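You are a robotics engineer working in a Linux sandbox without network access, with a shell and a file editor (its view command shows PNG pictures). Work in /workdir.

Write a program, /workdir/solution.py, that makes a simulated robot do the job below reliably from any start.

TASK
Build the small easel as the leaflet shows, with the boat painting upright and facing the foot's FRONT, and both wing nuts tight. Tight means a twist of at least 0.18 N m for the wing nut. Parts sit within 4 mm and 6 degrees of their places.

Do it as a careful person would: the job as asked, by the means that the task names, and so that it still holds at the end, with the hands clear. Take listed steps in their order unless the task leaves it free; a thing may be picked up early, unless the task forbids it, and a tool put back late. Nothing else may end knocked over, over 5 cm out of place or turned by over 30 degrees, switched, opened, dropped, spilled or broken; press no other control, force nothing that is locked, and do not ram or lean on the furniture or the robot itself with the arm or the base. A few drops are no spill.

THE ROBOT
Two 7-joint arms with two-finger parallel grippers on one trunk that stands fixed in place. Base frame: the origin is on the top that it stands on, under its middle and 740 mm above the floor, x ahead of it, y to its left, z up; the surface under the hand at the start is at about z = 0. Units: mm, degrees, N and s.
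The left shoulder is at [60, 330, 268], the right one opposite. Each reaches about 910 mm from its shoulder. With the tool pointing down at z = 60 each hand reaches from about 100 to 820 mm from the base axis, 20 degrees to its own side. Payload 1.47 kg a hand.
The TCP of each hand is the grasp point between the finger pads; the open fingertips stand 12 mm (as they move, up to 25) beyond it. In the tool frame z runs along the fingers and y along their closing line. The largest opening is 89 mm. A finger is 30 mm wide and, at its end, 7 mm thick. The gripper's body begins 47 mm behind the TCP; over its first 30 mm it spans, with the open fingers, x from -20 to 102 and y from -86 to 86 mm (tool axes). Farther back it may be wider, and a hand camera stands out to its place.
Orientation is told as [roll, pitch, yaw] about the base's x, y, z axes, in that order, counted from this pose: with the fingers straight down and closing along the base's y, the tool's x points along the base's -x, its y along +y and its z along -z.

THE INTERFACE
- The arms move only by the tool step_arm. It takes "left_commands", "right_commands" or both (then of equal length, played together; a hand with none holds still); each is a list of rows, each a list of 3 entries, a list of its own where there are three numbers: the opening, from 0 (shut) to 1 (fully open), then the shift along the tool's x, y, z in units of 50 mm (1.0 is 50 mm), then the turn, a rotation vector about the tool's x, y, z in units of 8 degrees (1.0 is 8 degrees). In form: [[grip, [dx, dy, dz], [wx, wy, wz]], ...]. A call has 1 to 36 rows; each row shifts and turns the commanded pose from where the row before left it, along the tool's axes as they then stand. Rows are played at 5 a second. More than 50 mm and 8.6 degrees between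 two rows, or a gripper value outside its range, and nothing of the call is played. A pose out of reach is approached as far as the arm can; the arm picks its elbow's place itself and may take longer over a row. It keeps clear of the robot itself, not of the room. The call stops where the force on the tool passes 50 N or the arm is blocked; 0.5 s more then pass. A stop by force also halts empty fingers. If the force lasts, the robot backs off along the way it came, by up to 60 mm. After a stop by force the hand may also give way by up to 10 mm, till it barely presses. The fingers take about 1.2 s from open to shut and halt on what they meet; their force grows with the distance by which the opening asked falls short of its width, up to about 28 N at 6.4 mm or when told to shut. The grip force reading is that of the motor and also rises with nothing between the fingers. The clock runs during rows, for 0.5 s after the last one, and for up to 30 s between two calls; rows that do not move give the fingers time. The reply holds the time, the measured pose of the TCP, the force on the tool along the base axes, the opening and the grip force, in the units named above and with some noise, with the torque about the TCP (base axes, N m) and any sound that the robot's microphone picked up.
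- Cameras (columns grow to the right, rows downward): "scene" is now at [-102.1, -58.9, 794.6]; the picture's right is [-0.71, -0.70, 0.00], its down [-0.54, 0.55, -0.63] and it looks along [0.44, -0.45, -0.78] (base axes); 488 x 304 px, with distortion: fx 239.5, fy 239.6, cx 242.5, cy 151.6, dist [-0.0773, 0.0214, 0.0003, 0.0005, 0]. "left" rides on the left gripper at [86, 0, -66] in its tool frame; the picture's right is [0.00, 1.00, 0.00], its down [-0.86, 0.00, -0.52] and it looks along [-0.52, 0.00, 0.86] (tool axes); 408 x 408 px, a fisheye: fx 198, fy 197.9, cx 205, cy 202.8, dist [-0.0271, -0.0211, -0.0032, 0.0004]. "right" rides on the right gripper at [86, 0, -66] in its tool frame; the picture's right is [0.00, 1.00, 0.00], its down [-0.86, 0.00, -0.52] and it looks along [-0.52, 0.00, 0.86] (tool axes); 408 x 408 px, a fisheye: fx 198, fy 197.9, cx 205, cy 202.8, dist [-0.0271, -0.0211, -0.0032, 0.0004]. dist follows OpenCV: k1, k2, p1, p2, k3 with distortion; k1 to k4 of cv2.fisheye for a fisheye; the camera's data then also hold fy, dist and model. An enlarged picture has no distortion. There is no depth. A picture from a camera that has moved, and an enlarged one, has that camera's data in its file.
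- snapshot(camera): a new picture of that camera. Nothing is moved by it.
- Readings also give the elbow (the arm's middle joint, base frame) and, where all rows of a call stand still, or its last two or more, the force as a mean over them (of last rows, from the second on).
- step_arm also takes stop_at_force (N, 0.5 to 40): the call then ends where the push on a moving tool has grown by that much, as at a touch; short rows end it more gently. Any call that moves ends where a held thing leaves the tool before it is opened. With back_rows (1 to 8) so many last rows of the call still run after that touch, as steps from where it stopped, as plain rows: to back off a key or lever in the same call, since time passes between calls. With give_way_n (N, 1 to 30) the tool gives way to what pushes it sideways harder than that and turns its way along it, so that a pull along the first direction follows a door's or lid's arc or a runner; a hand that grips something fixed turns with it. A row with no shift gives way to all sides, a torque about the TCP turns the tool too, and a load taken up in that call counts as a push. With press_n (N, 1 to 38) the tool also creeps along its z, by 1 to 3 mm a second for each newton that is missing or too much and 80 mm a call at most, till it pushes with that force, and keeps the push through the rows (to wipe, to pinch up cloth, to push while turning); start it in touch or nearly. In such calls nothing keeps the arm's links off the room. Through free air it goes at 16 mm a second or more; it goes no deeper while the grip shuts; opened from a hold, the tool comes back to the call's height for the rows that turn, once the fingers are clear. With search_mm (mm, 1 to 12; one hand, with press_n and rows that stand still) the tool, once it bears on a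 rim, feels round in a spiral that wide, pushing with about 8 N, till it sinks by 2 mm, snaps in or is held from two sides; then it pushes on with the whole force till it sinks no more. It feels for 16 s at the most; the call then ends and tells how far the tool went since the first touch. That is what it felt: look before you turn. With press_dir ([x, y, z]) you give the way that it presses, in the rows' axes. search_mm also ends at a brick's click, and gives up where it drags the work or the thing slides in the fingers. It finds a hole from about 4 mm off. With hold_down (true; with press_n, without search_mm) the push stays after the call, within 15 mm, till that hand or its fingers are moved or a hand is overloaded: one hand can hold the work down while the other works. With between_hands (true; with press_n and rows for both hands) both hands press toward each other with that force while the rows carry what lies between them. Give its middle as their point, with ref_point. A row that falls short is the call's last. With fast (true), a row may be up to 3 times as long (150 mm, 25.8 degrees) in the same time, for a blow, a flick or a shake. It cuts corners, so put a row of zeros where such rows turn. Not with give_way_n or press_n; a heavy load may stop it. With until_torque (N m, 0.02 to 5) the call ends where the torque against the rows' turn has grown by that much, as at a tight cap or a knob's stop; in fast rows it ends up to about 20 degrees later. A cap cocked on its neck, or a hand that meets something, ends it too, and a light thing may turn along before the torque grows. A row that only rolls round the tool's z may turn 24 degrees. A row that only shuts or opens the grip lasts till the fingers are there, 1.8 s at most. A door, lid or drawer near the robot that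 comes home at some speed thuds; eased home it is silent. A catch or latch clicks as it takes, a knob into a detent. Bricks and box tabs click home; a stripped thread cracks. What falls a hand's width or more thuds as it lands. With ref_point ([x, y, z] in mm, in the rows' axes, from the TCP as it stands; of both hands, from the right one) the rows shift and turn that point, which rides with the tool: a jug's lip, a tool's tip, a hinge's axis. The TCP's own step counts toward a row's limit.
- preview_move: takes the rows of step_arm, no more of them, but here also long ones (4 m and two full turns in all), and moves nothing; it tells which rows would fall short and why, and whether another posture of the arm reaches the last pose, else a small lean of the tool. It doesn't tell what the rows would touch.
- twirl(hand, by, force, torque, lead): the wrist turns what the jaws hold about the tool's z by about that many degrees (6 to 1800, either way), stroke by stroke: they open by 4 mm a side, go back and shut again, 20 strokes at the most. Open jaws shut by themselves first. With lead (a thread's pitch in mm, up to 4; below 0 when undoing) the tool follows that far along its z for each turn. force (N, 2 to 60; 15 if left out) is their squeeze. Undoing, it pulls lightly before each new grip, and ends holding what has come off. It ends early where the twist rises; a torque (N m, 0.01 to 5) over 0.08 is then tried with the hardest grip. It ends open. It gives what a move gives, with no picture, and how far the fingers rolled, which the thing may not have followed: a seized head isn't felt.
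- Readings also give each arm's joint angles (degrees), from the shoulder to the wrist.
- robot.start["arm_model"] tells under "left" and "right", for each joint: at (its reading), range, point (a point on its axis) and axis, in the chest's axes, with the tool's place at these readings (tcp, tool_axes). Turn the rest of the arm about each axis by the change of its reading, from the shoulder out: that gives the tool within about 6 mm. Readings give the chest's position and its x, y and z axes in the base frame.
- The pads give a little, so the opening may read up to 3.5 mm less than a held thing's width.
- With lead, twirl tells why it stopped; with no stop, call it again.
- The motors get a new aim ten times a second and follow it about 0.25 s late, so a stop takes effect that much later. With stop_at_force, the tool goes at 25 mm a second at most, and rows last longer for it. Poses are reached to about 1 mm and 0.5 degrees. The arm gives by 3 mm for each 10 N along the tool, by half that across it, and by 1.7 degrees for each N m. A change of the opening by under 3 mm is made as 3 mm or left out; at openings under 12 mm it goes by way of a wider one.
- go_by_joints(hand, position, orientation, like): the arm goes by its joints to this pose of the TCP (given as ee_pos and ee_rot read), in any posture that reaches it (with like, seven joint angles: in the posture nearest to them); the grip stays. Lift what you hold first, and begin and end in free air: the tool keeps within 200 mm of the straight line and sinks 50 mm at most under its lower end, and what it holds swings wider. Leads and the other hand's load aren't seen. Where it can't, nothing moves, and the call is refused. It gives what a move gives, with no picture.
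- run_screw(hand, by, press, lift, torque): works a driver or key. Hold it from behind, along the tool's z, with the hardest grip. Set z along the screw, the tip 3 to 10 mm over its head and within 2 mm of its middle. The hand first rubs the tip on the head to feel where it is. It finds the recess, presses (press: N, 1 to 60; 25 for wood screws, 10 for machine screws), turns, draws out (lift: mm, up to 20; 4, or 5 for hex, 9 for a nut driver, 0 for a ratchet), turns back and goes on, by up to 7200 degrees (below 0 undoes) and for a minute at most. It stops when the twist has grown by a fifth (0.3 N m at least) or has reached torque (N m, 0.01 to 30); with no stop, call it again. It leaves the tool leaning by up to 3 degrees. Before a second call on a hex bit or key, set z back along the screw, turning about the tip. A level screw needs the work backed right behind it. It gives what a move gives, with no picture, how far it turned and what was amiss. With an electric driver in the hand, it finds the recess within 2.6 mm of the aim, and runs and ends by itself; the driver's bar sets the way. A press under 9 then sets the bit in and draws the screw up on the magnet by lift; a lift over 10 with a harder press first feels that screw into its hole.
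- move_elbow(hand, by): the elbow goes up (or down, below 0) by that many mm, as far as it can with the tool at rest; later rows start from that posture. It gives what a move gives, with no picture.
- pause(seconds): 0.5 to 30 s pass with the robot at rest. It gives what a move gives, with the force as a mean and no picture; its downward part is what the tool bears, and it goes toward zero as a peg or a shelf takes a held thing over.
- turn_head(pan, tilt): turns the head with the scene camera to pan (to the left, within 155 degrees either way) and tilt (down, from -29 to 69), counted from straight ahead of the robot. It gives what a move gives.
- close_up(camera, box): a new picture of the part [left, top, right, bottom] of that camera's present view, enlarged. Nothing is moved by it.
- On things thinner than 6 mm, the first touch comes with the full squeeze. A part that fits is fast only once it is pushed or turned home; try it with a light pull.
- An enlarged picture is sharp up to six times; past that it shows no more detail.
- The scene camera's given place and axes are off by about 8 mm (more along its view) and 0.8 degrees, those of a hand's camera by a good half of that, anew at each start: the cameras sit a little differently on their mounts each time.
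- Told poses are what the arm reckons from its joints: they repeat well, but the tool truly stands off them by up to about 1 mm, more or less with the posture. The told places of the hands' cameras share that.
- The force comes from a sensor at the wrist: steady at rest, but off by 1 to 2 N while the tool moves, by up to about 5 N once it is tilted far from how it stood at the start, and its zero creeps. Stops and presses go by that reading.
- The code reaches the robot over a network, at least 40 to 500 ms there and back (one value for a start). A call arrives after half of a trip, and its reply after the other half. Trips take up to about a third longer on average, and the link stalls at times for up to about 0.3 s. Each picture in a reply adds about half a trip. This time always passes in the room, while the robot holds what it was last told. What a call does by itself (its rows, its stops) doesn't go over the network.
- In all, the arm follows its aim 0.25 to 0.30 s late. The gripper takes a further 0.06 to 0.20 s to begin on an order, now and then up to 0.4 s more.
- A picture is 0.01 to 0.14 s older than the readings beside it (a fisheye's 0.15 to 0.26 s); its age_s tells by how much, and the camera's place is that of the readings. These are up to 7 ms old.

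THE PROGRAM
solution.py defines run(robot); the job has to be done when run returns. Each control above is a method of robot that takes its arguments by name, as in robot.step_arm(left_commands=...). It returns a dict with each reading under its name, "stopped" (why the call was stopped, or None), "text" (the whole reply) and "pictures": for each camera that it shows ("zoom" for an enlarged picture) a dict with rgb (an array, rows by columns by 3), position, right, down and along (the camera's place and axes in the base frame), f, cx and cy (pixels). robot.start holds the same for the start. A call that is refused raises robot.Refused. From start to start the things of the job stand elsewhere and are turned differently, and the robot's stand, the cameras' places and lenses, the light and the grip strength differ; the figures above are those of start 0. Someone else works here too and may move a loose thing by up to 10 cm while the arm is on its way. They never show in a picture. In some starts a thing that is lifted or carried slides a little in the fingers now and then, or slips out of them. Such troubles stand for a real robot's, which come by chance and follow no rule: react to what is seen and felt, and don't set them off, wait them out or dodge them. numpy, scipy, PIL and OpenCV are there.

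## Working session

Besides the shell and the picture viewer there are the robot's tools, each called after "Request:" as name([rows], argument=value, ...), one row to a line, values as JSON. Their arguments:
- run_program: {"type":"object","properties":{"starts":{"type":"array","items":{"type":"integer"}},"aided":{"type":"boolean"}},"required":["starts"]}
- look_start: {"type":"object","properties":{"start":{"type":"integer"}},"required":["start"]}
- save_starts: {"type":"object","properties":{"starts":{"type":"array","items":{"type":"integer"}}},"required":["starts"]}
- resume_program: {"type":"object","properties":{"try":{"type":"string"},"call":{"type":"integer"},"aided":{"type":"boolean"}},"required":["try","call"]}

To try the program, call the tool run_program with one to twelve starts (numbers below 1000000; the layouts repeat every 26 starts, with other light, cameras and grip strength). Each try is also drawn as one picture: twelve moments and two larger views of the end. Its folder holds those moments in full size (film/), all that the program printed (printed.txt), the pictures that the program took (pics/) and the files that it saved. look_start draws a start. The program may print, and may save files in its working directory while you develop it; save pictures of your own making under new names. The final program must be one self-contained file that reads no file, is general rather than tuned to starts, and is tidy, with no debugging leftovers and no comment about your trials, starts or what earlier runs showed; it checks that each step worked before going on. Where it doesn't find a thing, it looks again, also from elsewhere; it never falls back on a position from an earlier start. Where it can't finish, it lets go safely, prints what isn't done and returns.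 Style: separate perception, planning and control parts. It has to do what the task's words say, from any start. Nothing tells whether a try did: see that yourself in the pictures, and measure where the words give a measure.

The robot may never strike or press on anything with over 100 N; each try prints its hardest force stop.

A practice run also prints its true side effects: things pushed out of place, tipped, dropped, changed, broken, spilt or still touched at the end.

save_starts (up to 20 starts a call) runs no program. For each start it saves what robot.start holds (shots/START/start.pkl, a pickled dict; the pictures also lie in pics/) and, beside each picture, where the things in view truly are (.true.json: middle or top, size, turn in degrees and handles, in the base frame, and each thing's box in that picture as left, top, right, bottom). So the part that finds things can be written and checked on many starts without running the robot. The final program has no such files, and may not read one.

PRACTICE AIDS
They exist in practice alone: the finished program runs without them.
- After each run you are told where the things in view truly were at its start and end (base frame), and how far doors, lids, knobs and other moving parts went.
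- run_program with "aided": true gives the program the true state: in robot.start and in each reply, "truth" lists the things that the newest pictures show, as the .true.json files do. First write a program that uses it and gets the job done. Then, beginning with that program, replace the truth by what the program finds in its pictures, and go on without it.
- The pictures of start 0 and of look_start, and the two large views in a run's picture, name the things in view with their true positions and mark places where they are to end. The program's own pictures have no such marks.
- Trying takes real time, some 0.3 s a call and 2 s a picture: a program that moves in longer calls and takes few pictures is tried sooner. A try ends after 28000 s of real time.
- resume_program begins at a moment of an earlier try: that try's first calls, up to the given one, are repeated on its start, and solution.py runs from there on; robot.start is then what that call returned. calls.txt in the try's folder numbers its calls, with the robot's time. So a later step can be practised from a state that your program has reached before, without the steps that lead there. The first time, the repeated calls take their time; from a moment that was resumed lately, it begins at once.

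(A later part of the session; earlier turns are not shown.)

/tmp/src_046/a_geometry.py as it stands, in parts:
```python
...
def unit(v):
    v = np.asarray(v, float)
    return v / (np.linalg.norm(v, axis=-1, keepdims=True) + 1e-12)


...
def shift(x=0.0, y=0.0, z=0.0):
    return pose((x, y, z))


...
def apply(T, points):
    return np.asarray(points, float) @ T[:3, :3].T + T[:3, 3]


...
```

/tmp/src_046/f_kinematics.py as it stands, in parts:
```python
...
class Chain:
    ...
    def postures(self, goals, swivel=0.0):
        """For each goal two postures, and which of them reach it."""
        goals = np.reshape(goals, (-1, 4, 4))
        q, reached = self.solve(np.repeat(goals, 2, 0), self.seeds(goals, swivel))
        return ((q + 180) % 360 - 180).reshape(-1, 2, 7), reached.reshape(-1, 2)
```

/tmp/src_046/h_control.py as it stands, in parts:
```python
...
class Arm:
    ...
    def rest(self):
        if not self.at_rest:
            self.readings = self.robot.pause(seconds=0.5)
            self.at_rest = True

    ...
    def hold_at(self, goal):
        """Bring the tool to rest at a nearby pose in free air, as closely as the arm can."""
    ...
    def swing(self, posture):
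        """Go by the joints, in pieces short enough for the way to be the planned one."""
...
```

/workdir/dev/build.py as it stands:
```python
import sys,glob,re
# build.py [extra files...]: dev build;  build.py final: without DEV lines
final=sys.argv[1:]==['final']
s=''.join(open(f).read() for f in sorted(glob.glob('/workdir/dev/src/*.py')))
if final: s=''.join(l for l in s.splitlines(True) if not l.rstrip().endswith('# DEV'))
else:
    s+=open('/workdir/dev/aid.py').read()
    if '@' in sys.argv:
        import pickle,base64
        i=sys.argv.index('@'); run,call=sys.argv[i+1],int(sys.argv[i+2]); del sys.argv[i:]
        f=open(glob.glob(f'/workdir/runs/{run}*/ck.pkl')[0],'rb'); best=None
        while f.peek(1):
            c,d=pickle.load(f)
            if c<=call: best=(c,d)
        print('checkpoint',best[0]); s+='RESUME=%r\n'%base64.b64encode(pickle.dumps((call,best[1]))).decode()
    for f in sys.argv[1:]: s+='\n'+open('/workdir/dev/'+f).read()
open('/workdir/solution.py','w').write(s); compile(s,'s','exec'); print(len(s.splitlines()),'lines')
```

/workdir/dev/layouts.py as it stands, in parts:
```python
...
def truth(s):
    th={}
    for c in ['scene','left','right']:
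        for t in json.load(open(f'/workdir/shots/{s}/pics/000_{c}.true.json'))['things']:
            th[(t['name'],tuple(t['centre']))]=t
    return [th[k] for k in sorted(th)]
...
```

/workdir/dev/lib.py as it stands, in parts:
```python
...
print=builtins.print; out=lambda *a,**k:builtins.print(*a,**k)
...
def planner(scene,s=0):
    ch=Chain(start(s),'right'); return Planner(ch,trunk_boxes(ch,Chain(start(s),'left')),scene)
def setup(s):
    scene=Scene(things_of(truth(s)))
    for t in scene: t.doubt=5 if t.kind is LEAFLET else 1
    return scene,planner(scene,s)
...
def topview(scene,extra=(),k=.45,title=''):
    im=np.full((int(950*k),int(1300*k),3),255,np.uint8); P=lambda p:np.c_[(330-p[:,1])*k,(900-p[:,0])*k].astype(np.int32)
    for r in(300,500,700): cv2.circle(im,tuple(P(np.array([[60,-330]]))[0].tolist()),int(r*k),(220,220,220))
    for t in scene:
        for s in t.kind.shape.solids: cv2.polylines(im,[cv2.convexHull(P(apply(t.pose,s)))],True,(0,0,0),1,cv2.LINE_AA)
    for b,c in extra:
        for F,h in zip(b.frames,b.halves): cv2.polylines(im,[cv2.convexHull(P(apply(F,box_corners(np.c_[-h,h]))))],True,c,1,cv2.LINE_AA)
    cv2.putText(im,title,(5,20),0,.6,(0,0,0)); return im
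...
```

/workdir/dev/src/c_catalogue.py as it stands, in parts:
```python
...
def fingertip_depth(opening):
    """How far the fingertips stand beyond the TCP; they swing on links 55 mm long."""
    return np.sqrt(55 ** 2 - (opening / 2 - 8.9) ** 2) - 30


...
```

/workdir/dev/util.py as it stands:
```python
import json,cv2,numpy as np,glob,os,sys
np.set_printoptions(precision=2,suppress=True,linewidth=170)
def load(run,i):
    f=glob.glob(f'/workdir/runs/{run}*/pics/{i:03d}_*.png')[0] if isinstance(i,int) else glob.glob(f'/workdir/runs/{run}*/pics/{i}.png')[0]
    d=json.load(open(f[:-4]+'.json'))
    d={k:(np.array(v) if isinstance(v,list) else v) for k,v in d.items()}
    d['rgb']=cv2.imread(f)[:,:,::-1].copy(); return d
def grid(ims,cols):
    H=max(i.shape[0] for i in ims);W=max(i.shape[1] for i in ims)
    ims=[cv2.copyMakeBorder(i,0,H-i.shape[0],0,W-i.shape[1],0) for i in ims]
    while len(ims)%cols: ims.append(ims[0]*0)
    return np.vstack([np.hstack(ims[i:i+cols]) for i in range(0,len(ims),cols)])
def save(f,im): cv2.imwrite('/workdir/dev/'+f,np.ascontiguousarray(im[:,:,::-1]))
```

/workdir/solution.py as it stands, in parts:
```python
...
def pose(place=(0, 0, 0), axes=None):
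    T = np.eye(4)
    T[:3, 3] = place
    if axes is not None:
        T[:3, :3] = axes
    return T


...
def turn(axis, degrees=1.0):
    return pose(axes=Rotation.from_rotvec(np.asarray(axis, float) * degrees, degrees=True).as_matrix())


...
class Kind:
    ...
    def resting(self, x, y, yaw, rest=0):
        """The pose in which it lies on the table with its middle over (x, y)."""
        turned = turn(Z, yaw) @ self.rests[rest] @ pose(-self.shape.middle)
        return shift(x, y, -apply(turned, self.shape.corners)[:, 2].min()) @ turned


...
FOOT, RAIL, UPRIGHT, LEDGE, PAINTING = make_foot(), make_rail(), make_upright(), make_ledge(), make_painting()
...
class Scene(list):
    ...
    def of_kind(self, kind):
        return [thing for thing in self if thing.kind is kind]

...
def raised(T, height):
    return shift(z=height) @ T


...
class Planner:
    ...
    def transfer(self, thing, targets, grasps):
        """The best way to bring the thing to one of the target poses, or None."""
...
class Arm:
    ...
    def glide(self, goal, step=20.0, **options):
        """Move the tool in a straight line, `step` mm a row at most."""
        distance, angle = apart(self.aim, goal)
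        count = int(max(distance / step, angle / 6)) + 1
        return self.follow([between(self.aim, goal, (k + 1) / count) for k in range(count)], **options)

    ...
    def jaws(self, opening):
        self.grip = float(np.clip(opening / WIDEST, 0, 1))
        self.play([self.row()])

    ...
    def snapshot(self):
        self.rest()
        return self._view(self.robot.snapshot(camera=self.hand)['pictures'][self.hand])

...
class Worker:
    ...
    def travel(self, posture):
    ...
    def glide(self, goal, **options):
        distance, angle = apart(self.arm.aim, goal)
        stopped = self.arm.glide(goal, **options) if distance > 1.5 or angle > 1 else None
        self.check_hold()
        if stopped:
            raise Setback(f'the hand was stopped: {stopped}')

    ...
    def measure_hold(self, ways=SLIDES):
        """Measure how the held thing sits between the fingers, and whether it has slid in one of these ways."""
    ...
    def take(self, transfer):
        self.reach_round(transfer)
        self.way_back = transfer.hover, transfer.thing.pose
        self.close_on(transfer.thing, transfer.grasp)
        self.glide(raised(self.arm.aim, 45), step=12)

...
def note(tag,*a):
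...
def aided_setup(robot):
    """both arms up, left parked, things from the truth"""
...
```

```bash
cd /workdir/runs; ls | tail -45 | tr '\n' ' '; echo; grep -H -E "SETBACK|SLID" 04[3-9]*/log.txt 05*/log.txt | cut -c1-190; ls 052_start144; ls 052_start144/film
```

```text
041_start0 041_start8 042_start108 042_start113 042_start117 042_start27 042_start31 042_start36 042_start54 042_start58 042_start63 042_start81 042_start85 042_start90 043_start40 043_start41 044_start40 044_start41 045_start130 045_start131 045_start132 045_start133 045_start134 045_start135 046_start136 046_start137 046_start138 046_start139 046_start140 046_start141 046_start156 046_start161 047_start141 048_start141 049_start141 050_start141 051_start141 052_start142 052_start143 052_start144 052_start145 052_start146 052_start147 052_start148 052_start156 
043_start40/log.txt:[207] SLID#13 upright sup 1.00 n 123 [-1.88  0.39 -0.65  0.06  0.22  0.02]
043_start41/log.txt:[166] SETBACK the back rail is not between the fingers time: 246.2 left_ee_pos: [318.9, 450.7, 464.5] left_ee_rot: [0.0, 0.0, 179.9] left_contact_force: [0.2, -0.2, -0.1]
043_start41/log.txt:[170] SETBACK there is no free way for the arm time: 252.8 left_ee_pos: [318.9, 450.7, 464.5] left_ee_rot: [0.0, 0.0, 179.9] left_contact_force: [0.2, -0.1, -0.2] left_me
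043_start41/log.txt:[172] SETBACK there is no free way for the arm time: 256.0 left_ee_pos: [318.9, 450.7, 464.5] left_ee_rot: [0.0, 0.0, 179.9] left_contact_force: [0.2, -0.2, -0.2] left_me
043_start41/log.txt:[174] SETBACK there is no free way for the arm time: 259.1 left_ee_pos: [318.9, 450.7, 464.5] left_ee_rot: [0.0, 0.0, 179.9] left_contact_force: [0.1, -0.1, -0.2] left_me
043_start41/log.txt:[176] SETBACK there is no free way for the arm time: 262.2 left_ee_pos: [318.9, 450.7, 464.5] left_ee_rot: [0.0, 0.0, 179.9] left_contact_force: [0.2, -0.1, -0.3] left_me
043_start41/log.txt:[178] SETBACK there is no free way for the arm time: 265.3 left_ee_pos: [318.9, 450.7, 464.5] left_ee_rot: [0.0, 0.0, 179.9] left_contact_force: [0.2, 0.0, -0.1] left_mea
043_start41/log.txt:[180] SETBACK there is no free way for the arm time: 268.4 left_ee_pos: [318.9, 450.7, 464.5] left_ee_rot: [0.0, 0.0, 179.9] left_contact_force: [0.2, -0.1, -0.2] left_me
043_start41/log.txt:[182] SETBACK there is no free way for the arm time: 271.5 left_ee_pos: [318.9, 450.7, 464.5] left_ee_rot: [0.0, 0.0, 179.9] left_contact_force: [0.2, -0.1, -0.2] left_me
044_start40/log.txt:[323] SLID#32 painting sup 0.96 n 92 [ 0.12 -0.25  1.26 -0.06 -0.09 -0.14]
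044_start40/log.txt:[406] SLID#47 head rail sup 0.98 n 69 [ 0.09  0.09  1.43 -0.01  0.35 -0.01]
044_start40/log.txt:[550] SLID#58 wing nut sup 0.98 n 67 [-0.02  0.41  1.    0.01 -0.36 -0.01]
044_start40/log.txt:[564] SETBACK the wing nut is not between the fingers None [ 638.6 -241.1  267.8] 16.8
044_start40/log.txt:[567] SETBACK the hand was stopped: stopped in row 1 (right hand): the force on the tool changed by as much as was asked; the commanded pose now lies on the row's line, a
044_start40/log.txt:[636] SETBACK the fingers met something over the foot stopped in row 2 (right hand): the force on the tool changed by as much as was asked; the commanded pose now lies on
044_start40/log.txt:[663] SETBACK the fingers met something over the foot stopped in row 2 (right hand): the force on the tool changed by as much as was asked; the commanded pose now lies on
044_start40/log.txt:[690] SETBACK the fingers met something over the foot stopped in row 2 (right hand): the force on the tool changed by as much as was asked; the commanded pose now lies on
044_start40/log.txt:[717] SETBACK the fingers met something over the foot stopped in row 2 (right hand): the force on the tool changed by as much as was asked; the commanded pose now lies on
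044_start40/log.txt:[745] SETBACK the fingers met something over the foot stopped in row 2 (right hand): the force on the tool changed by as much as was asked; the commanded pose now lies on
044_start40/log.txt:[771] SETBACK the fingers met something over the foot stopped in row 2 (right hand): the force on the tool changed by as much as was asked; the commanded pose now lies on
044_start41/log.txt:[177] SLID#10 back rail sup 0.93 n 57 [ 0.28 -0.11  4.4  -0.01 -1.08  0.02]
044_start41/log.txt:[183] SLID#11 back rail sup 1.00 n 51 [-0.27  0.38  1.71  0.03  0.16  0.07]
044_start41/log.txt:[215] SLID#16 upright sup 1.00 n 126 [-0.02 -0.14  1.58 -0.16 -0.39  0.  ]
044_start41/log.txt:[378] SLID#43 canvas clamp sup 0.87 n 73 [-0.03  0.18  3.08 -0.04  0.11  0.03]
044_start41/log.txt:[459] SLID#56 wing nut sup 0.98 n 59 [-0.26  0.27  0.88  0.03  0.19  0.04]
044_start41/log.txt:[556] SETBACK the arm was stopped on its way: stopped (right hand): the held thing left the tool; the commanded pose is now the measured one stopped (right hand): the hel
044_start41/log.txt:[602] SETBACK the wing nut is not between the fingers None [ 491.4 -220.8   29.1] 15.6
044_start41/log.txt:[656] SLID#65 wing nut sup 1.00 n 71 [-0.04  0.15  1.95  0.03 -0.45 -0.15]
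044_start41/log.txt:[670] SETBACK the wing nut is not between the fingers None [ 623.6 -257.1  269.9] 16.7
044_start41/log.txt:[673] SETBACK the hand was stopped: stopped in row 1 (right hand): the force on the tool changed by as much as was asked; the commanded pose now lies on the row's line, a
045_start130/log.txt:[229] SLID#17 upright sup 0.77 n 94 [-0.03 -0.   -0.93 -0.04  1.32 -0.02]
045_start130/log.txt:[550] SETBACK the wing nut is not between the fingers None [ 604.6 -135.3   35.4] 0.0
045_start130/log.txt:[644] SETBACK the wing nut is not between the fingers None [ 597.1 -139.4   31.3] 13.3
045_start130/log.txt:[702] SETBACK the wing nut is not between the fingers None [ 587.2 -124.9   28.8] 11.9
045_start130/log.txt:[761] SETBACK the wing nut is not between the fingers None [ 569.7 -118.1   32.5] 25.2
045_start131/log.txt:[138] SLID#4 back rail sup 1.00 n 61 [-0.06 -0.19  0.81 -0.13  0.38  0.01]
045_start131/log.txt:[297] SLID#29 painting sup 1.00 n 118 [-0.97 -0.16  1.3  -0.01  0.08 -0.15]
045_start131/log.txt:[425] SLID#50 wing nut sup 1.00 n 65 [ 0.01  0.72 -0.54 -0.02  0.19  0.06]
045_start132/log.txt:[203] SLID#10 upright sup 0.97 n 118 [-4.8  -0.25  0.29  0.04 -0.83  0.01]
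045_start132/log.txt:[248] SLID#17 upright sup 0.77 n 95 [-0.08 -0.13 -0.92 -0.03  1.25  0.01]
045_start132/log.txt:[323] SLID#29 painting sup 0.99 n 85 [-0.96 -0.03  2.39  0.1  -0.07  0.08]
045_start132/log.txt:[329] SLID#30 painting sup 1.00 n 83 [ 0.02  0.05 -1.57 -0.04  0.37  0.1 ]
045_start132/log.txt:[444] SLID#49 wing nut sup 0.96 n 52 [0.18 0.5  2.9  0.06 0.6  0.05]
045_start133/log.txt:[217] SLID#10 upright sup 0.97 n 119 [-0.08 -0.03  0.71 -0.15 -0.98 -0.01]
045_start133/log.txt:[222] SLID#11 upright sup 0.67 n 92 [-0.08  0.26  4.51 -0.06 -0.35 -0.  ]
045_start133/log.txt:[256] SLID#16 upright sup 0.95 n 116 [-2.21  0.44  0.76 -0.01  0.27 -0.  ]
045_start133/log.txt:[573] SETBACK the wing nut has gone from between the fingers None [328.8 -36.9  36. ] 26.0
045_start133/log.txt:[816] SETBACK the ledge is not where it was None [ 682.3 -444.6  124.1] 36.8
045_start133/log.txt:[886] SETBACK the ledge is not where it was None [ 682.1 -445.   123.5] 34.4
045_start133/log.txt:[951] SETBACK the ledge is not where it was None [ 682.4 -445.1  124. ] 34.0
045_start133/log.txt:[1058] SETBACK out of place: painting None [ 566.7 -524.4  377.6] 88.8
045_start133/log.txt:[1144] SETBACK out of place: painting None [ 568.  -525.1  377.4] 88.8
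045_start133/log.txt:[1213] SETBACK no loose painting is in sight None [ 567.4 -524.5  376.9] 88.8
045_start133/log.txt:[1298] SETBACK out of place: painting None [ 568.1 -524.7  376.9] 88.8
045_start134/log.txt:[218] SLID#11 back rail sup 0.95 n 48 [ 0.14 -0.41 -1.78 -0.04 -2.94 -0.11]
045_start134/log.txt:[329] SLID#29 ledge sup 0.72 n 260 [ 0.15 -0.45  3.77  0.1  -0.1  -0.04]
045_start134/log.txt:[629] SETBACK the arm was stopped on its way: stopped (right hand): the held thing left the tool; the commanded pose is now the measured one stopped (right hand): the he
045_start134/log.txt:[695] SETBACK no loose wing nut is in sight None [ 614.3 -413.9  338.4] 88.9
045_start134/log.txt:[759] SETBACK no loose wing nut is in sight None [ 613.7 -412.8  338.3] 88.9
045_start134/log.txt:[823] SETBACK no loose wing nut is in sight None [ 613.7 -412.   338.5] 88.9
045_start134/log.txt:[887] SETBACK no loose wing nut is in sight None [ 613.4 -413.   338.1] 88.9
045_start134/log.txt:[952] SETBACK no loose wing nut is in sight None [ 613.3 -413.4  338.2] 88.9
045_start134/log.txt:[1017] SETBACK no loose wing nut is in sight None [ 613.7 -412.2  338.2] 88.9
045_start134/log.txt:[1081] SETBACK no loose wing nut is in sight None [ 613.2 -413.1  338. ] 88.9
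045_start135/log.txt:[181] SLID#8 back rail sup 0.96 n 50 [ 0.24 -0.02 -0.19 -0.   -1.28  0.03]
045_start135/log.txt:[218] SLID#14 upright sup 0.74 n 99 [-3.07 -0.01  0.22 -0.01  4.54  0.03]
045_start135/log.txt:[253] SLID#19 upright sup 0.99 n 125 [-0.06 -0.08  0.79 -0.   -0.59 -0.  ]
045_start135/log.txt:[339] SLID#32 painting sup 0.95 n 48 [-0.29 -0.4   1.   -0.05 -0.22  0.04]
045_start135/log.txt:[391] SLID#39 canvas clamp sup 0.99 n 92 [-0.37 -0.32  0.78  0.    0.26  0.05]
045_start135/log.txt:[438] SLID#47 head rail sup 0.95 n 65 [ 0.29 -0.06  0.6  -0.   -0.26  0.08]
045_start135/log.txt:[722] SETBACK the arm has no way to fit the dipper cup None [ 496.8 -273.3  119.9] 42.4
045_start135/log.txt:[747] SETBACK the arm has no way to fit the dipper cup None [ 585.  -428.1  336.7] 88.8
045_start135/log.txt:[773] SETBACK the arm has no way to fit the dipper cup None [ 585.4 -428.3  336.6] 88.8
045_start135/log.txt:[798] SETBACK the arm has no way to fit the dipper cup None [ 585.2 -428.4  336.4] 88.8
045_start135/log.txt:[823] SETBACK the arm has no way to fit the dipper cup None [ 585.9 -429.4  335.4] 88.8
045_start135/log.txt:[848] SETBACK the arm has no way to fit the dipper cup None [ 585.8 -429.1  336.3] 88.8
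045_start135/log.txt:[873] SETBACK the arm has no way to fit the dipper cup None [ 585.8 -429.2  336.2] 88.8
045_start135/log.txt:[898] SETBACK the arm has no way to fit the dipper cup None [ 585.9 -429.5  336.4] 88.8
046_start136/log.txt:[225] SLID#16 back rail sup 1.00 n 57 [ 0.67 -0.15  2.54 -0.03 -3.07  0.15]
046_start136/log.txt:[231] SLID#17 back rail sup 1.00 n 60 [-0.31  0.27  2.22  0.03  0.29 -0.05]
046_start136/log.txt:[346] SETBACK the upright does not go down into its place None [ 594.3 -359.1  150. ] 20.0
046_start136/log.txt:[352] SETBACK the hand met something stopped in row 3 (right hand): the held thing left the tool; the commanded pose is now the measured one [ 749.8 -436.    61.6] 0.0
046_start136/log.txt:[507] SLID#39 ledge sup 0.82 n 416 [ 0.06 -0.12  2.76  0.02  1.74  0.07]
046_start136/log.txt:[549] SLID#45 painting sup 0.98 n 100 [-0.14  0.24  7.46  0.12  0.06 -0.03]
046_start136/log.txt:[590] SLID#52 canvas clamp sup 1.00 n 93 [-0.29  0.26  0.59 -0.01  0.45 -0.06]
046_start136/log.txt:[636] SLID#60 head rail sup 1.00 n 70 [ 0.02  0.22  0.8  -0.    0.13 -0.02]
046_start136/log.txt:[654] SETBACK the wing nut has gone from between the fingers None [300.6  24.8  36.4] 26.0
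046_start136/log.txt:[723] SLID#67 wing nut sup 1.00 n 67 [-0.04 -0.57  1.29 -0.04  0.1   0.12]
046_start136/log.txt:[845] SLID#74 wing nut sup 1.00 n 67 [-1.86 -0.58  3.13 -0.18  0.14  0.08]
046_start136/log.txt:[945] SETBACK the dipper cup is not between the fingers stopped in row 4 (right hand): the held thing left the tool; the commanded pose is now the measured one [207.3 -2
046_start137/log.txt:[191] SETBACK the foot is not where it was None [ 513.9 -298.8   82.7] 15.8
046_start137/log.txt:[283] SLID#20 back rail sup 1.00 n 51 [-0.36 -0.55  0.7  -0.07 -0.61  0.08]
046_start137/log.txt:[442] SLID#45 painting sup 0.97 n 96 [-0.09 -0.12  2.2   0.07  0.11 -0.08]
046_start138/log.txt:[148] SLID#6 ledge sup 0.89 n 226 [ 0.77  0.27  5.57 -0.05 -5.86  0.07]
046_start138/log.txt:[189] SLID#11 back rail sup 0.98 n 52 [ 2.27 -0.45  0.77 -0.06 -2.7  -0.05]
046_start138/log.txt:[195] SLID#12 back rail sup 1.00 n 52 [-2.72 -0.    0.77 -0.   -1.99  0.07]
046_start138/log.txt:[268] SLID#23 upright sup 0.98 n 126 [-0.17  0.32  0.05  0.12 -4.38  0.  ]
046_start138/log.txt:[347] SLID#36 painting sup 0.93 n 77 [ 3.18 -0.4   1.48 -0.08  0.18  0.04]
046_start138/log.txt:[353] SLID#37 painting sup 0.99 n 79 [-0.28  0.05 -1.55  0.03  0.18 -0.11]
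046_start138/log.txt:[723] SLID#68 dipper cup sup 0.92 n 147 [-0.43 -0.23 -0.25 -0.51 -0.45  0.  ]
046_start138/log.txt:[760] SLID#74 dipper cup sup 0.93 n 128 [-2.63  0.33 -0.15  0.32  1.87 -0.02]
046_start140/log.txt:[144] SLID#3 canvas clamp sup 1.00 n 93 [ 0.29 -0.23  0.73 -0.02  0.12  0.07]
046_start140/log.txt:[159] SETBACK the back rail is not where it was None [426.3  32.6  84.3] 48.3
046_start140/log.txt:[403] SLID#37 painting sup 1.00 n 75 [-0.3  -0.28  1.12 -0.09  0.19  0.08]
046_start140/log.txt:[446] SLID#44 canvas clamp sup 1.00 n 96 [ 1.15  0.57  6.5   0.   -0.14  0.  ]
046_start140/log.txt:[527] SLID#57 wing nut sup 1.00 n 93 [-0.13 -0.05  4.85 -0.03  0.3   0.01]
046_start141/log.txt:[352] SETBACK the upright does not go down into its place None [ 565.6 -300.1  148.8] 20.0
046_start141/log.txt:[520] SLID#41 painting sup 0.92 n 75 [-0.37 -0.29  1.17 -0.01 -0.01  0.02]
046_start141/log.txt:[546] SETBACK the fingers met something over the canvas clamp stopped in row 2 (right hand): the force on the tool changed by as much as was asked; the commanded pose no
046_start156/log.txt:[129] SETBACK not in sight: leaflet None [369.1 161.8 349. ] 88.8
046_start156/log.txt:[212] SETBACK not in sight: leaflet None [380.4 157.5 349.3] 88.8
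046_start156/log.txt:[308] SETBACK not in sight: leaflet None [380.9 157.6 349.3] 88.8
046_start156/log.txt:[353] SETBACK not in sight: leaflet None [381.2 157.2 348.7] 88.8
046_start156/log.txt:[398] SETBACK not in sight: leaflet None [381.7 156.2 349. ] 88.8
046_start156/log.txt:[448] SETBACK not in sight: leaflet None [380.1 157.  348.8] 88.8
046_start156/log.txt:[505] SETBACK not in sight: leaflet None [381.6 156.  348.7] 88.8
046_start156/log.txt:[558] SETBACK not in sight: leaflet None [380.2 157.6 348.9] 88.8
046_start161/log.txt:[244] SLID#21 upright sup 0.77 n 101 [-0.06 -0.11 -0.6   0.01  1.17  0.02]
050_start141/log.txt:[301] SLID#9 upright sup 0.99 n 123 [-0.04  0.12 -1.62 -0.19  1.05  0.02]
050_start141/log.txt:[309] SLID#11 upright sup 0.99 n 123 [-0.03  0.36 -2.01 -0.2   1.69  0.02]
050_start141/log.txt:[317] SLID#13 upright sup 1.00 n 124 [ 0.03 -0.07 -1.49 -0.22  1.96  0.02]
050_start141/log.txt:[325] SLID#15 upright sup 0.99 n 123 [-0.05 -0.14 -2.57 -0.21  3.06  0.02]
050_start141/log.txt:[333] SLID#17 upright sup 1.00 n 124 [-0.05 -0.05 -2.3  -0.31  3.17  0.  ]
050_start141/log.txt:[341] SLID#19 upright sup 1.00 n 124 [-0.02  0.06 -2.35 -0.27  3.8   0.01]
050_start141/log.txt:[349] SLID#21 upright sup 1.00 n 124 [-0.03  0.27 -2.52 -0.28  4.51  0.  ]
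050_start141/log.txt:[357] SLID#23 upright sup 1.00 n 124 [ 0.09  0.12 -2.98 -0.2   5.25 -0.  ]
050_start141/log.txt:[365] SLID#25 upright sup 0.99 n 123 [ 0.11  0.13 -2.67 -0.28  6.    0.  ]
050_start141/log.txt:[373] SLID#27 upright sup 0.99 n 123 [ 0.11  0.05 -3.27 -0.34  7.34  0.02]
050_start141/log.txt:[381] SLID#29 upright sup 0.98 n 122 [ 0.07 -0.06 -3.2  -0.3   8.6   0.02]
052_start142/log.txt:[112] SETBACK the canvas clamp is not where it was None [494.  -90.7  83.6] 78.0
052_start142/log.txt:[305] SLID#24 back rail sup 0.98 n 52 [ 0.01 -0.23  3.46 -0.02 -2.84 -0.04]
052_start142/log.txt:[313] SLID#25 back rail sup 0.95 n 57 [ 0.52  0.34  1.01  0.03 -0.94 -0.05]
052_start142/log.txt:[462] SETBACK the painting is not between the fingers stopped in row 4 (right hand): the held thing left the tool; the commanded pose is now the measured one [ 334.3 -17
052_start142/log.txt:[531] SLID#52 painting sup 1.00 n 69 [-0.74 -0.6   1.16 -0.16  0.17 -0.12]
052_start142/log.txt:[539] SLID#53 painting sup 0.99 n 74 [-0.48  0.07  3.37  0.06  1.3  -0.01]
052_start142/log.txt:[581] SLID#60 canvas clamp sup 0.98 n 102 [ 0.66  0.12  4.37 -0.04  0.74 -0.15]
052_start142/log.txt:[624] SLID#67 head rail sup 1.00 n 75 [-0.07  0.4   2.57 -0.    0.78 -0.16]
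052_start142/log.txt:[913] SLID#86 dipper cup sup 0.77 n 111 [-0.29  0.04  0.08 -0.26  1.55  0.  ]
052_start143/log.txt:[153] SETBACK the arm was stopped on its way: stopped (right hand): the held thing left the tool; the commanded pose is now the measured one stopped (right hand): the he
052_start143/log.txt:[309] SETBACK the arm was stopped on its way: stopped (right hand): the held thing left the tool; the commanded pose is now the measured one stopped (right hand): the he
052_start143/log.txt:[502] SLID#50 head rail sup 0.93 n 69 [ 0.26 -0.26  1.38 -0.01 -0.9  -0.03]
052_start143/log.txt:[529] SETBACK the arm was stopped on its way: stopped (right hand): the held thing left the tool; the commanded pose is now the measured one stopped (right hand): the he
052_start143/log.txt:[590] SLID#58 wing nut sup 0.96 n 49 [ 0.06 -0.43  1.64 -0.02 -0.83 -0.04]
052_start144/log.txt:[162] SETBACK the arm was stopped on its way: stopped (right hand): the held thing left the tool; the commanded pose is now the measured one stopped (right hand): the he
052_start144/log.txt:[197] SETBACK the back rail has gone from between the fingers None [408.1 -30.8  29. ] 38.4
052_start144/log.txt:[246] SLID#12 back rail sup 0.93 n 50 [-0.   -0.54  3.7  -0.06 -6.46 -0.  ]
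052_start144/log.txt:[341] SETBACK the back rail does not go down into its place None [ 576.  -312.6   50.8] 16.1
052_start144/log.txt:[394] SLID#29 back rail sup 0.65 n 61 [ 0.52 -0.31 -1.2  -0.03 -3.65 -0.05]
052_start144/log.txt:[409] SLID#31 back rail sup 0.67 n 63 [ 0.11  0.11 -4.97 -0.02 -7.04  0.13]
052_start144/log.txt:[420] SLID#32 back rail sup 0.68 n 67 [-0.18  0.03  0.27 -0.01 -7.3   0.06]
052_start144/log.txt:[431] SLID#33 back rail sup 0.81 n 54 [ 0.05 -0.16  1.67 -0.02 -1.6  -0.05]
052_start144/log.txt:[445] SLID#35 back rail sup 0.82 n 53 [ 0.04 -0.14  0.65 -0.03 -1.76 -0.03]
052_start144/log.txt:[491] SETBACK the back rail does not go down into its place None [ 553.5 -318.    51. ] 16.1
052_start144/log.txt:[500] SETBACK something lies where the back rail was to go None [321.2 -33.   30.8] 16.1
052_start144/log.txt:[552] SLID#45 back rail sup 0.92 n 49 [ 0.47 -0.53  2.27 -0.07 -7.05  0.03]
052_start144/log.txt:[574] SLID#48 back rail sup 0.96 n 49 [-0.55 -0.01 -0.58  0.   -2.62 -0.04]
052_start144/log.txt:[641] SETBACK the back rail does not go down into its place None [ 577.  -315.7   47.2] 16.1
052_start144/log.txt:[694] SLID#62 back rail sup 0.65 n 60 [ 0.35 -0.39 -0.52 -0.04 -3.16 -0.04]
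052_start144/log.txt:[702] SLID#63 back rail sup 0.64 n 65 [ 0.22  0.41 -4.48  0.04 -6.73  0.01]
052_start144/log.txt:[713] SLID#64 back rail sup 0.61 n 58 [-0.08 -0.24 -0.46 -0.01 -6.79 -0.11]
052_start144/log.txt:[724] SLID#65 back rail sup 0.78 n 80 [-0.16  0.22 12.71  0.03  3.65  0.01]
052_start144/log.txt:[733] SLID#66 back rail sup 0.89 n 54 [-0.15 -0.23 -4.49 -0.02 -0.21  0.01]
052_start144/log.txt:[740] SLID#67 back rail sup 0.90 n 65 [-0.09  0.15 -1.8   0.01 -0.49  0.  ]
052_start144/log.txt:[749] SLID#68 back rail sup 0.85 n 63 [-0.21 -0.02 -0.12 -0.    0.65 -0.01]
052_start144/log.txt:[765] SLID#70 back rail sup 0.92 n 58 [ 0.01  0.06 -1.05  0.01  0.08  0.01]
052_start144/log.txt:[793] SETBACK the back rail does not go down into its place None [ 556.1 -320.2   45.6] 16.1
052_start144/log.txt:[849] SLID#79 back rail sup 1.00 n 52 [-0.36 -0.5   1.92 -0.04 -6.44  0.02]
052_start144/log.txt:[934] SETBACK the back rail does not go down into its place None [ 576.6 -318.5   52.6] 16.1
052_start145/log.txt:[342] SLID#35 ledge sup 0.66 n 313 [ 0.01  0.25  3.74  0.07  2.29 -0.19]
052_start145/log.txt:[381] SLID#41 painting sup 0.97 n 100 [-0.52 -0.02  0.05  0.02  0.22 -0.05]
052_start145/log.txt:[498] SLID#61 wing nut sup 0.96 n 61 [-0.   -0.42  0.52  0.01  0.87  0.04]
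052_start146/log.txt:[212] SLID#13 back rail sup 1.00 n 60 [-0.05  0.1   0.68  0.01  1.57 -0.08]
052_start146/log.txt:[658] SLID#68 wing nut sup 0.98 n 62 [-0.   -0.69  1.18  0.01  0.17  0.01]
052_start147/log.txt:[575] SLID#63 wing nut sup 0.98 n 62 [-0.21  0.79 -0.42 -0.03  0.52 -0.07]
052_start148/log.txt:[149] SLID#5 back rail sup 0.92 n 60 [ 1.56  0.31 -0.58  0.04  4.13  0.01]
052_start148/log.txt:[156] SLID#6 back rail sup 0.93 n 56 [ 0.71 -0.19 -1.83 -0.03  2.82 -0.09]
052_start148/log.txt:[163] SLID#7 back rail sup 0.87 n 65 [ 0.65 -0.17 -1.58 -0.05  3.14 -0.05]
052_start148/log.txt:[170] SLID#8 back rail sup 0.87 n 73 [-3.95  0.37  0.95  0.03  3.91  0.  ]
052_start148/log.txt:[191] SLID#11 back rail sup 0.94 n 81 [-0.21 -0.13 -0.57 -0.06 -2.61  0.04]
052_start148/log.txt:[205] SLID#13 back rail sup 0.94 n 70 [ 0.03 -0.06  0.21 -0.05 -4.29  0.02]
052_start156/log.txt:[192] SLID#8 back rail sup 0.94 n 50 [ 0.12 -0.3   3.17 -0.04 -1.73  0.09]
052_start156/log.txt:[198] SLID#9 back rail sup 1.00 n 59 [-0.03  0.18  1.06  0.02  0.01  0.09]
052_start156/log.txt:[231] SLID#14 upright sup 0.96 n 119 [-0.01  0.65  0.34 -0.07 -0.81 -0.01]
052_start156/log.txt:[271] SLID#20 upright sup 0.99 n 123 [-0.09 -0.14  3.09 -0.09 -0.59 -0.  ]
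052_start156/log.txt:[317] SLID#28 ledge sup 0.53 n 248 [ 0.09 -0.34  5.04 -0.    0.91  0.04]
052_start156/log.txt:[419] SETBACK the arm was stopped on its way: stopped (right hand): the held thing left the tool; the commanded pose is now the measured one stopped (right hand): the he
052_start156/log.txt:[497] SLID#49 head rail sup 0.95 n 72 [ 0.23 -0.38  2.86 -0.    0.21  0.07]
052_start156/log.txt:[687] SLID#61 wing nut sup 1.00 n 60 [-0.16 -0.59  0.9  -0.04 -0.03  0.02]
calls.txt
ck.pkl
film
film.png
log.txt
n001_sight.jpg
n001_sight.pkl
n002_sight.jpg
n002_sight.pkl
n003_hold.jpg
n003_hold.pkl
n004_sight.jpg
n004_sight.pkl
n005_sight.jpg
n005_sight.pkl
n006_sight.jpg
n006_sight.pkl
n007_sight.jpg
n007_sight.pkl
n008_sight.jpg
n008_sight.pkl
n009_sight.jpg
n009_sight.pkl
n010_sight.jpg
n010_sight.pkl
n011_socket.jpg
n011_socket.pkl
n012_SLID.jpg
n012_SLID.pkl
n013_hold.jpg
n013_hold.pkl
n014_hold.jpg
n014_hold.pkl
n015_hold.jpg
n015_hold.pkl
n016_hold.jpg
n016_hold.pkl
n017_hold.jpg
n017_hold.pkl
n018_hold.jpg
n018_hold.pkl
n019_hold.jpg
n019_hold.pkl
n020_hold.jpg
n020_hold.pkl
n021_hold.jpg
n021_hold.pkl
n022_hold.jpg
n022_hold.pkl
n023_hold.jpg
n023_hold.pkl
n024_hold.jpg
n024_hold.pkl
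n025_sight.jpg
n025_sight.pkl
n026_sight.jpg
n026_sight.pkl
n027_sight.jpg
n027_sight.pkl
n028_socket.jpg
n028_socket.pkl
n029_SLID.jpg
n029_SLID.pkl
n030_hold.jpg
n030_hold.pkl
n031_SLID.jpg
n031_SLID.pkl
n032_SLID.jpg
n032_SLID.pkl
n033_SLID.jpg
n033_SLID.pkl
n034_hold.jpg
n034_hold.pkl
n035_SLID.jpg
n035_SLID.pkl
n036_hold.jpg
n036_hold.pkl
n037_hold.jpg
n037_hold.pkl
n038_hold.jpg
n038_hold.pkl
n039_hold.jpg
n039_hold.pkl
n040_hold.jpg
n040_hold.pkl
n041_hold.jpg
n041_hold.pkl
n042_sight.jpg
n042_sight.pkl
n043_sight.jpg
n043_sight.pkl
n044_socket.jpg
n044_socket.pkl
n045_SLID.jpg
n045_SLID.pkl
n046_hold.jpg
n046_hold.pkl
n047_hold.jpg
n047_hold.pkl
n048_SLID.jpg
n048_SLID.pkl
n049_hold.jpg
n049_hold.pkl
n050_hold.jpg
n050_hold.pkl
n051_hold.jpg
n051_hold.pkl
n052_hold.jpg
n052_hold.pkl
n053_hold.jpg
n053_hold.pkl
n054_hold.jpg
n054_hold.pkl
n055_hold.jpg
n055_hold.pkl
n056_hold.jpg
n056_hold.pkl
n057_hold.jpg
n057_hold.pkl
n058_sight.jpg
n058_sight.pkl
n059_sight.jpg
n059_sight.pkl
n060_sight.jpg
n060_sight.pkl
n061_socket.jpg
n061_socket.pkl
n062_SLID.jpg
n062_SLID.pkl
n063_SLID.jpg
n063_SLID.pkl
n064_SLID.jpg
n064_SLID.pkl
n065_SLID.jpg
n065_SLID.pkl
n066_SLID.jpg
n066_SLID.pkl
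n067_SLID.jpg
n067_SLID.pkl
n068_SLID.jpg
n068_SLID.pkl
n069_hold.jpg
n069_hold.pkl
n070_SLID.jpg
n070_SLID.pkl
n071_hold.jpg
n071_hold.pkl
n072_hold.jpg
n072_hold.pkl
n073_hold.jpg
n073_hold.pkl
n074_hold.jpg
n074_hold.pkl
n075_sight.jpg
n075_sight.pkl
n076_sight.jpg
n076_sight.pkl
n077_sight.jpg
n077_sight.pkl
n078_socket.jpg
n078_socket.pkl
n079_SLID.jpg
n079_SLID.pkl
n080_hold.jpg
n080_hold.pkl
n081_hold.jpg
n081_hold.pkl
n082_hold.jpg
n082_hold.pkl
n083_hold.jpg
n083_hold.pkl
n084_hold.jpg
n084_hold.pkl
n085_hold.jpg
n085_hold.pkl
n086_hold.jpg
n086_hold.pkl
n087_hold.jpg
n087_hold.pkl
n088_hold.jpg
n088_hold.pkl
n089_hold.jpg
n089_hold.pkl
n090_hold.jpg
n090_hold.pkl
n091_hold.jpg
n091_hold.pkl
n092_sight.jpg
n092_sight.pkl
pics
printed.txt
solution.py
00_0s.png
01_39s.png
02_87s.png
03_132s.png
04_189s.png
05_300s.png
06_416s.png
07_635s.png
08_744s.png
09_871s.png
10_1072s.png
11_1194s.png
```

```bash
cd /workdir/dev; cat > /tmp/a.py <<'E'
from lib import *
ims=[]
for s in (0,1,3,5,12,20):
    scene,pl=setup(s); ims.append(topview(scene,title=str(s),k=.4))
cv2.imwrite('m.png',np.vstack([np.hstack(ims[:3]),np.hstack(ims[3:])]))
print(truth(0)[0].keys())
for t in truth(0): print({k:(np.round(v).tolist() if not isinstance(v,(str,dict)) else v) for k,v in t.items() if k in('name','centre','size','yaw','tilt')})
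E
cp /tmp/a.py t.py; python t.py; cat layouts.py | head -20
```

```text
dict_keys(['name', 'centre', 'size', 'yaw', 'tilt', 'foot_top_z', 'box'])
{'name': 'canvas clamp', 'centre': [512.0, -327.0, 11.0], 'size': [190.0, 46.0, 22.0], 'yaw': -177.0, 'tilt': 0}
{'name': 'canvas holder', 'centre': [331.0, -249.0, 15.0], 'size': [120.0, 60.0, 30.0], 'yaw': 95.0, 'tilt': 0}
{'name': 'dipper cup', 'centre': [219.0, -243.0, 16.0], 'size': [37.0, 37.0, 32.0], 'yaw': 154.0, 'tilt': 0}
{'name': 'dipper cup', 'centre': [225.0, -65.0, 16.0], 'size': [37.0, 37.0, 32.0], 'yaw': 47.0, 'tilt': 0}
{'name': 'easel foot', 'centre': [441.0, -492.0, 22.0], 'size': [172.0, 170.0, 44.0], 'yaw': 25.0, 'tilt': 0}
{'name': 'easel ledge', 'centre': [424.0, -778.0, 11.0], 'size': [270.0, 54.0, 21.0], 'yaw': -3.0, 'tilt': 0}
{'name': 'easel upright', 'centre': [368.0, -701.0, 7.0], 'size': [28.0, 14.0, 238.0], 'yaw': 92.0, 'tilt': 90}
{'name': 'easel upright', 'centre': [452.0, -644.0, 7.0], 'size': [28.0, 14.0, 238.0], 'yaw': 94.0, 'tilt': 90}
{'name': 'head rail', 'centre': [493.0, -247.0, 6.0], 'size': [184.0, 24.0, 12.0], 'yaw': 176.0, 'tilt': 0}
{'name': 'leaflet', 'centre': [78.0, -636.0, 133.0], 'size': [420.0, 193.0, 265.0], 'yaw': 84.0, 'tilt': 0}
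{'name': 'notched back rail', 'centre': [219.0, -142.0, 13.0], 'size': [172.0, 16.0, 26.0], 'yaw': -179.0, 'tilt': 0}
{'name': 'small boat painting', 'centre': [331.0, -249.0, 68.0], 'size': [160.0, 16.0, 120.0], 'yaw': 95.0, 'tilt': 0}
{'name': 'wing nut', 'centre': [497.0, -73.0, 11.0], 'size': [38.0, 17.0, 21.0], 'yaw': 175.0, 'tilt': 0}
{'name': 'wing nut', 'centre': [590.0, -140.0, 9.0], 'size': [38.0, 17.0, 21.0], 'yaw': 97.0, 'tilt': 90}
import json,pickle,sys,glob
import numpy as np, cv2
def truth(s):
    th={}
    for c in ['scene','left','right']:
        for t in json.load(open(f'/workdir/shots/{s}/pics/000_{c}.true.json'))['things']:
            th[(t['name'],tuple(t['centre']))]=t
    return [th[k] for k in sorted(th)]
if __name__=='__main__':
  tiles=[]
  for s in range(26):
    im=np.full((390,330,3),255,np.uint8)
    P=lambda x,y:(int(130-y*0.22*1.0-20),int(300-x*0.22))
    P=lambda x,y:(int(90-y*0.25),int(300-x*0.25))
    cv2.putText(im,str(s),(5,20),0,0.6,(0,0,0),1)
    for y in(330,-330):
        cv2.circle(im,P(60,y),18,(0,0,0),1)
    for t in truth(s):
        c=np.array(t['centre'][:2]);a=np.radians(t['yaw']);sz=t['size']
        l,w=sz[0],sz[1]
```

View /workdir/dev/m.png

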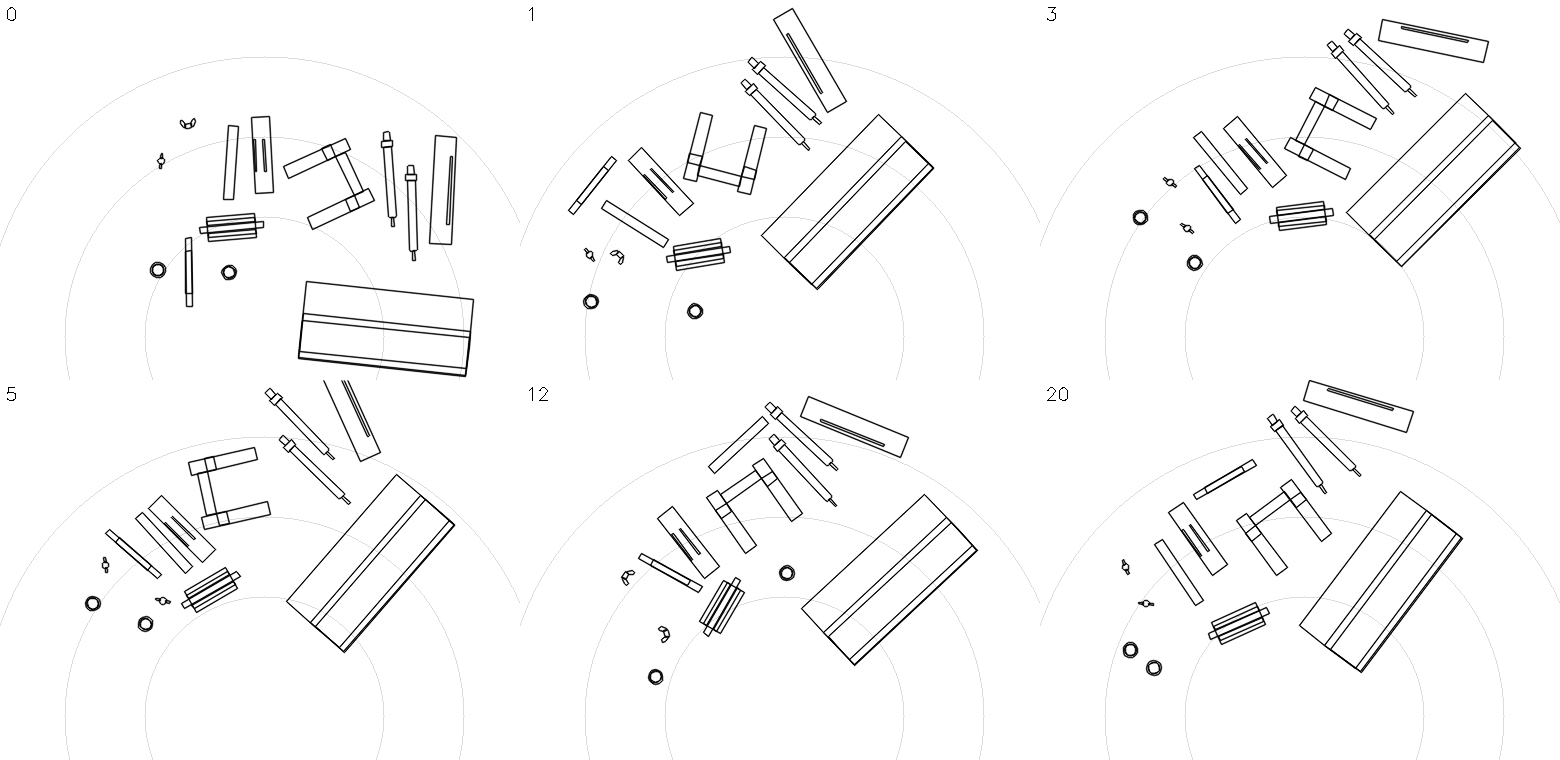

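View /workdir/runs/052_start144/film/11_1194s.png

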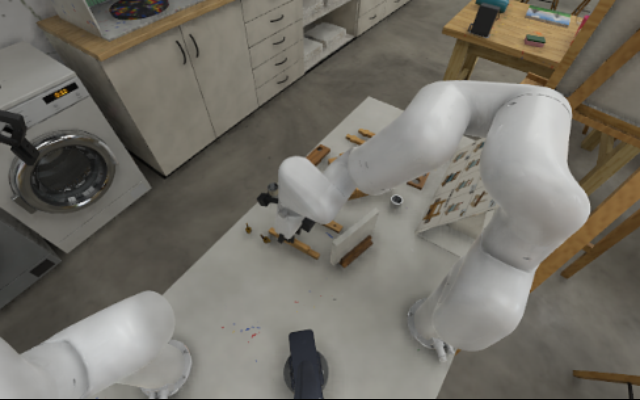

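```bash
cd /workdir/dev; cp /workdir/solution.py /tmp/solution_052.py; rm -rf /tmp/src_052; cp -r src /tmp/src_052; cat > x1.py <<'E'
def run(robot):
    b=aided_setup(robot); arm=b.arm; robot=arm.robot; b.parked=b.calibrated=True
    th=b.scene.of_kind(PAINTING)[0]
    target=PAINTING.resting(370,60,90)
    tr=b.planner.transfer(th,[target,PAINTING.resting(370,60,-90)],PAINTING.grasps)
    b.take(tr); b.travel(tr.entry); b.measure_hold()
    print('weight',arm.force)
    T=tr.target
    tip=pose(T[:3,3]+Z*4)@turn(Y,22)@pose(-T[:3,3])
    b.glide(tip@T@b.hold.tool)
    b.held=None; arm.jaws(88); arm.glide(raised(arm.aim,120))
    r=robot.snapshot(camera='right')
    print([t for t in r['truth'] if 'painting' in t['name']])
    note('end')
E
python build.py x1.py
```

```text
2513 lines
```

Request:
run_program(starts=[0], aided=true)

```text
start 0: the program ran to its end; ended at 46 s after 32 calls; force stops 0; side effects: none; picture: runs/053_start0/film.png
truly, at the start (base frame, mm): easel foot middle [441.0, -492.0, 22.0], turned 25.0 degrees; notched back rail middle [219.0, -142.0, 13.0], turned -179.0 degrees; easel upright middle [452.0, -644.0, 7.0], turned 94.0 degrees; dipper cup middle [225.0, -65.0, 16.0], turned 47.0 degrees; easel upright middle [368.0, -701.0, 7.0], turned 92.0 degrees; dipper cup middle [219.0, -243.0, 16.0], turned 154.0 degrees; easel ledge middle [424.0, -778.0, 11.0], turned -3.0 degrees; small boat painting middle [331.0, -249.0, 68.0], turned 95.0 degrees; canvas clamp middle [512.0, -327.0, 11.0], turned -177.0 degrees; head rail middle [493.0, -247.0, 6.0], turned 176.0 degrees; wing nut middle [590.0, -140.0, 9.0], turned 97.0 degrees; wing nut middle [497.0, -73.0, 11.0], turned 175.0 degrees; canvas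 holder middle [331.0, -249.0, 15.0], turned 95.0 degrees; leaflet middle [78.0, -636.0, 133.0], turned 84.0 degrees
truly, at the end (base frame, mm): easel foot middle [441.0, -492.0, 22.0], turned 25.0 degrees; notched back rail middle [219.0, -142.0, 13.0], turned -179.0 degrees; easel upright middle [452.0, -644.0, 7.0], turned 94.0 degrees; dipper cup middle [225.0, -65.0, 16.0], turned 47.0 degrees; easel upright middle [368.0, -701.0, 7.0], turned 92.0 degrees; dipper cup middle [219.0, -243.0, 16.0], turned 154.0 degrees; easel ledge middle [424.0, -778.0, 11.0], turned -3.0 degrees; small boat painting middle [432.0, 60.0, 8.0], turned 91.0 degrees; canvas clamp middle [512.0, -327.0, 11.0], turned -177.0 degrees; head rail middle [493.0, -247.0, 6.0], turned 176.0 degrees; wing nut middle [590.0, -140.0, 9.0], turned 97.0 degrees; wing nut middle [497.0, -73.0, 11.0], turned 175.0 degrees; canvas holder middle [331.0, -249.0, 15.0], turned 95.0 degrees
```

```bash
cd /workdir/runs/053_start0; cat log.txt | cut -c1-400; ls pics | tail -3; tail -3 calls.txt | cut -c1-200; cp pics/$(ls pics | grep png | tail -1) /workdir/dev/m.png
```

```text
14 things
[15] sight#1 painting sup 0.82 n 169 [-1.06 -0.94 -0.02 -0.01 -0.    0.36]
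[21] sight#2 painting sup 0.62 n 66 [ 0.4   0.06 -0.27 -0.    0.    0.08]
[23] closed 15.9 [0. 0. 0.] [-0.38 -0.67 -0.5   0.1   0.12  0.04]
    [(0.67, 0.48, [-0.2, 0.1, 0.0]), (0.92, 0.637, [-0.5, 7.5, 0.9]), (0.97, 0.658, [-1.1, 6.6, -0.7])]
[28] SLID#3 painting sup 0.92 n 61 [-0.48 -0.14  7.48 -0.02  0.92  0.01]
    truth-fit [ 0.47  1.11 -8.05]
weight [ 0.  -0.3 -1.1]
[{'name': 'small boat painting', 'centre': [432.0, 60.0, 8.0], 'size': [160.0, 16.0, 120.0], 'yaw': 91.0, 'tilt': 90, 'foot_top_z': [0.0, 16.0]}]
[32] end
034_zoom.png
039_right.json
039_right.png
30 43.0 s step_arm
31 45.2 s step_arm
32 45.5 s snapshot
```

View /workdir/dev/m.png

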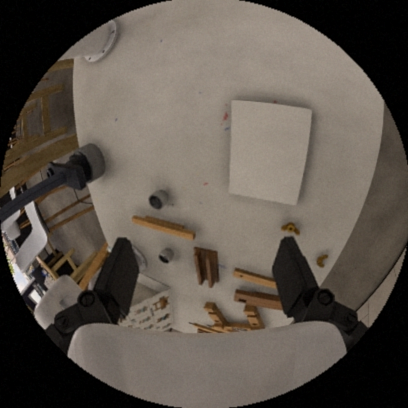

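```bash
cd /workdir/dev; cat > x2.py <<'E'
def tru(robot,name='painting'):
    r=robot.snapshot(camera='right')
    return [(t['centre'],t['yaw'],t['tilt']) for t in r['truth'] if name in t['name']]
def run(robot):
    b=aided_setup(robot); arm=b.arm; robot=arm.robot
    b.scene.remove(b.scene.of_kind(PAINTING)[0])
    F=shift(432,60)@turn(Z,1)
    corner=apply(F,(-60,-80,0)); inward=F[:3,:3]@unit([1,1,0])
    tool=pose(corner+inward*23+Z*(1.5+fingertip_depth(74)),np.c_[inward,np.cross(-Z,inward),-Z])
    q,ok=arm.chain.postures(raised(tool,60)); print(q,ok)
    arm.swing(q[0,0]); arm.jaws(88); arm.hold_at(raised(tool,30)); arm.glide(tool,stop_at_force=6)
    print(tru(robot)); arm.jaws(0); arm.rest(); print(arm.opening,arm.force,arm.readings['right_finger_force'],tru(robot))
    for k in range(4):
        arm.glide(raised(arm.aim,10)); arm.rest(); print(arm.opening,arm.force,tru(robot))
E
python build.py x2.py @ 053_start0 32
```

```text
checkpoint 32
2514 lines
```

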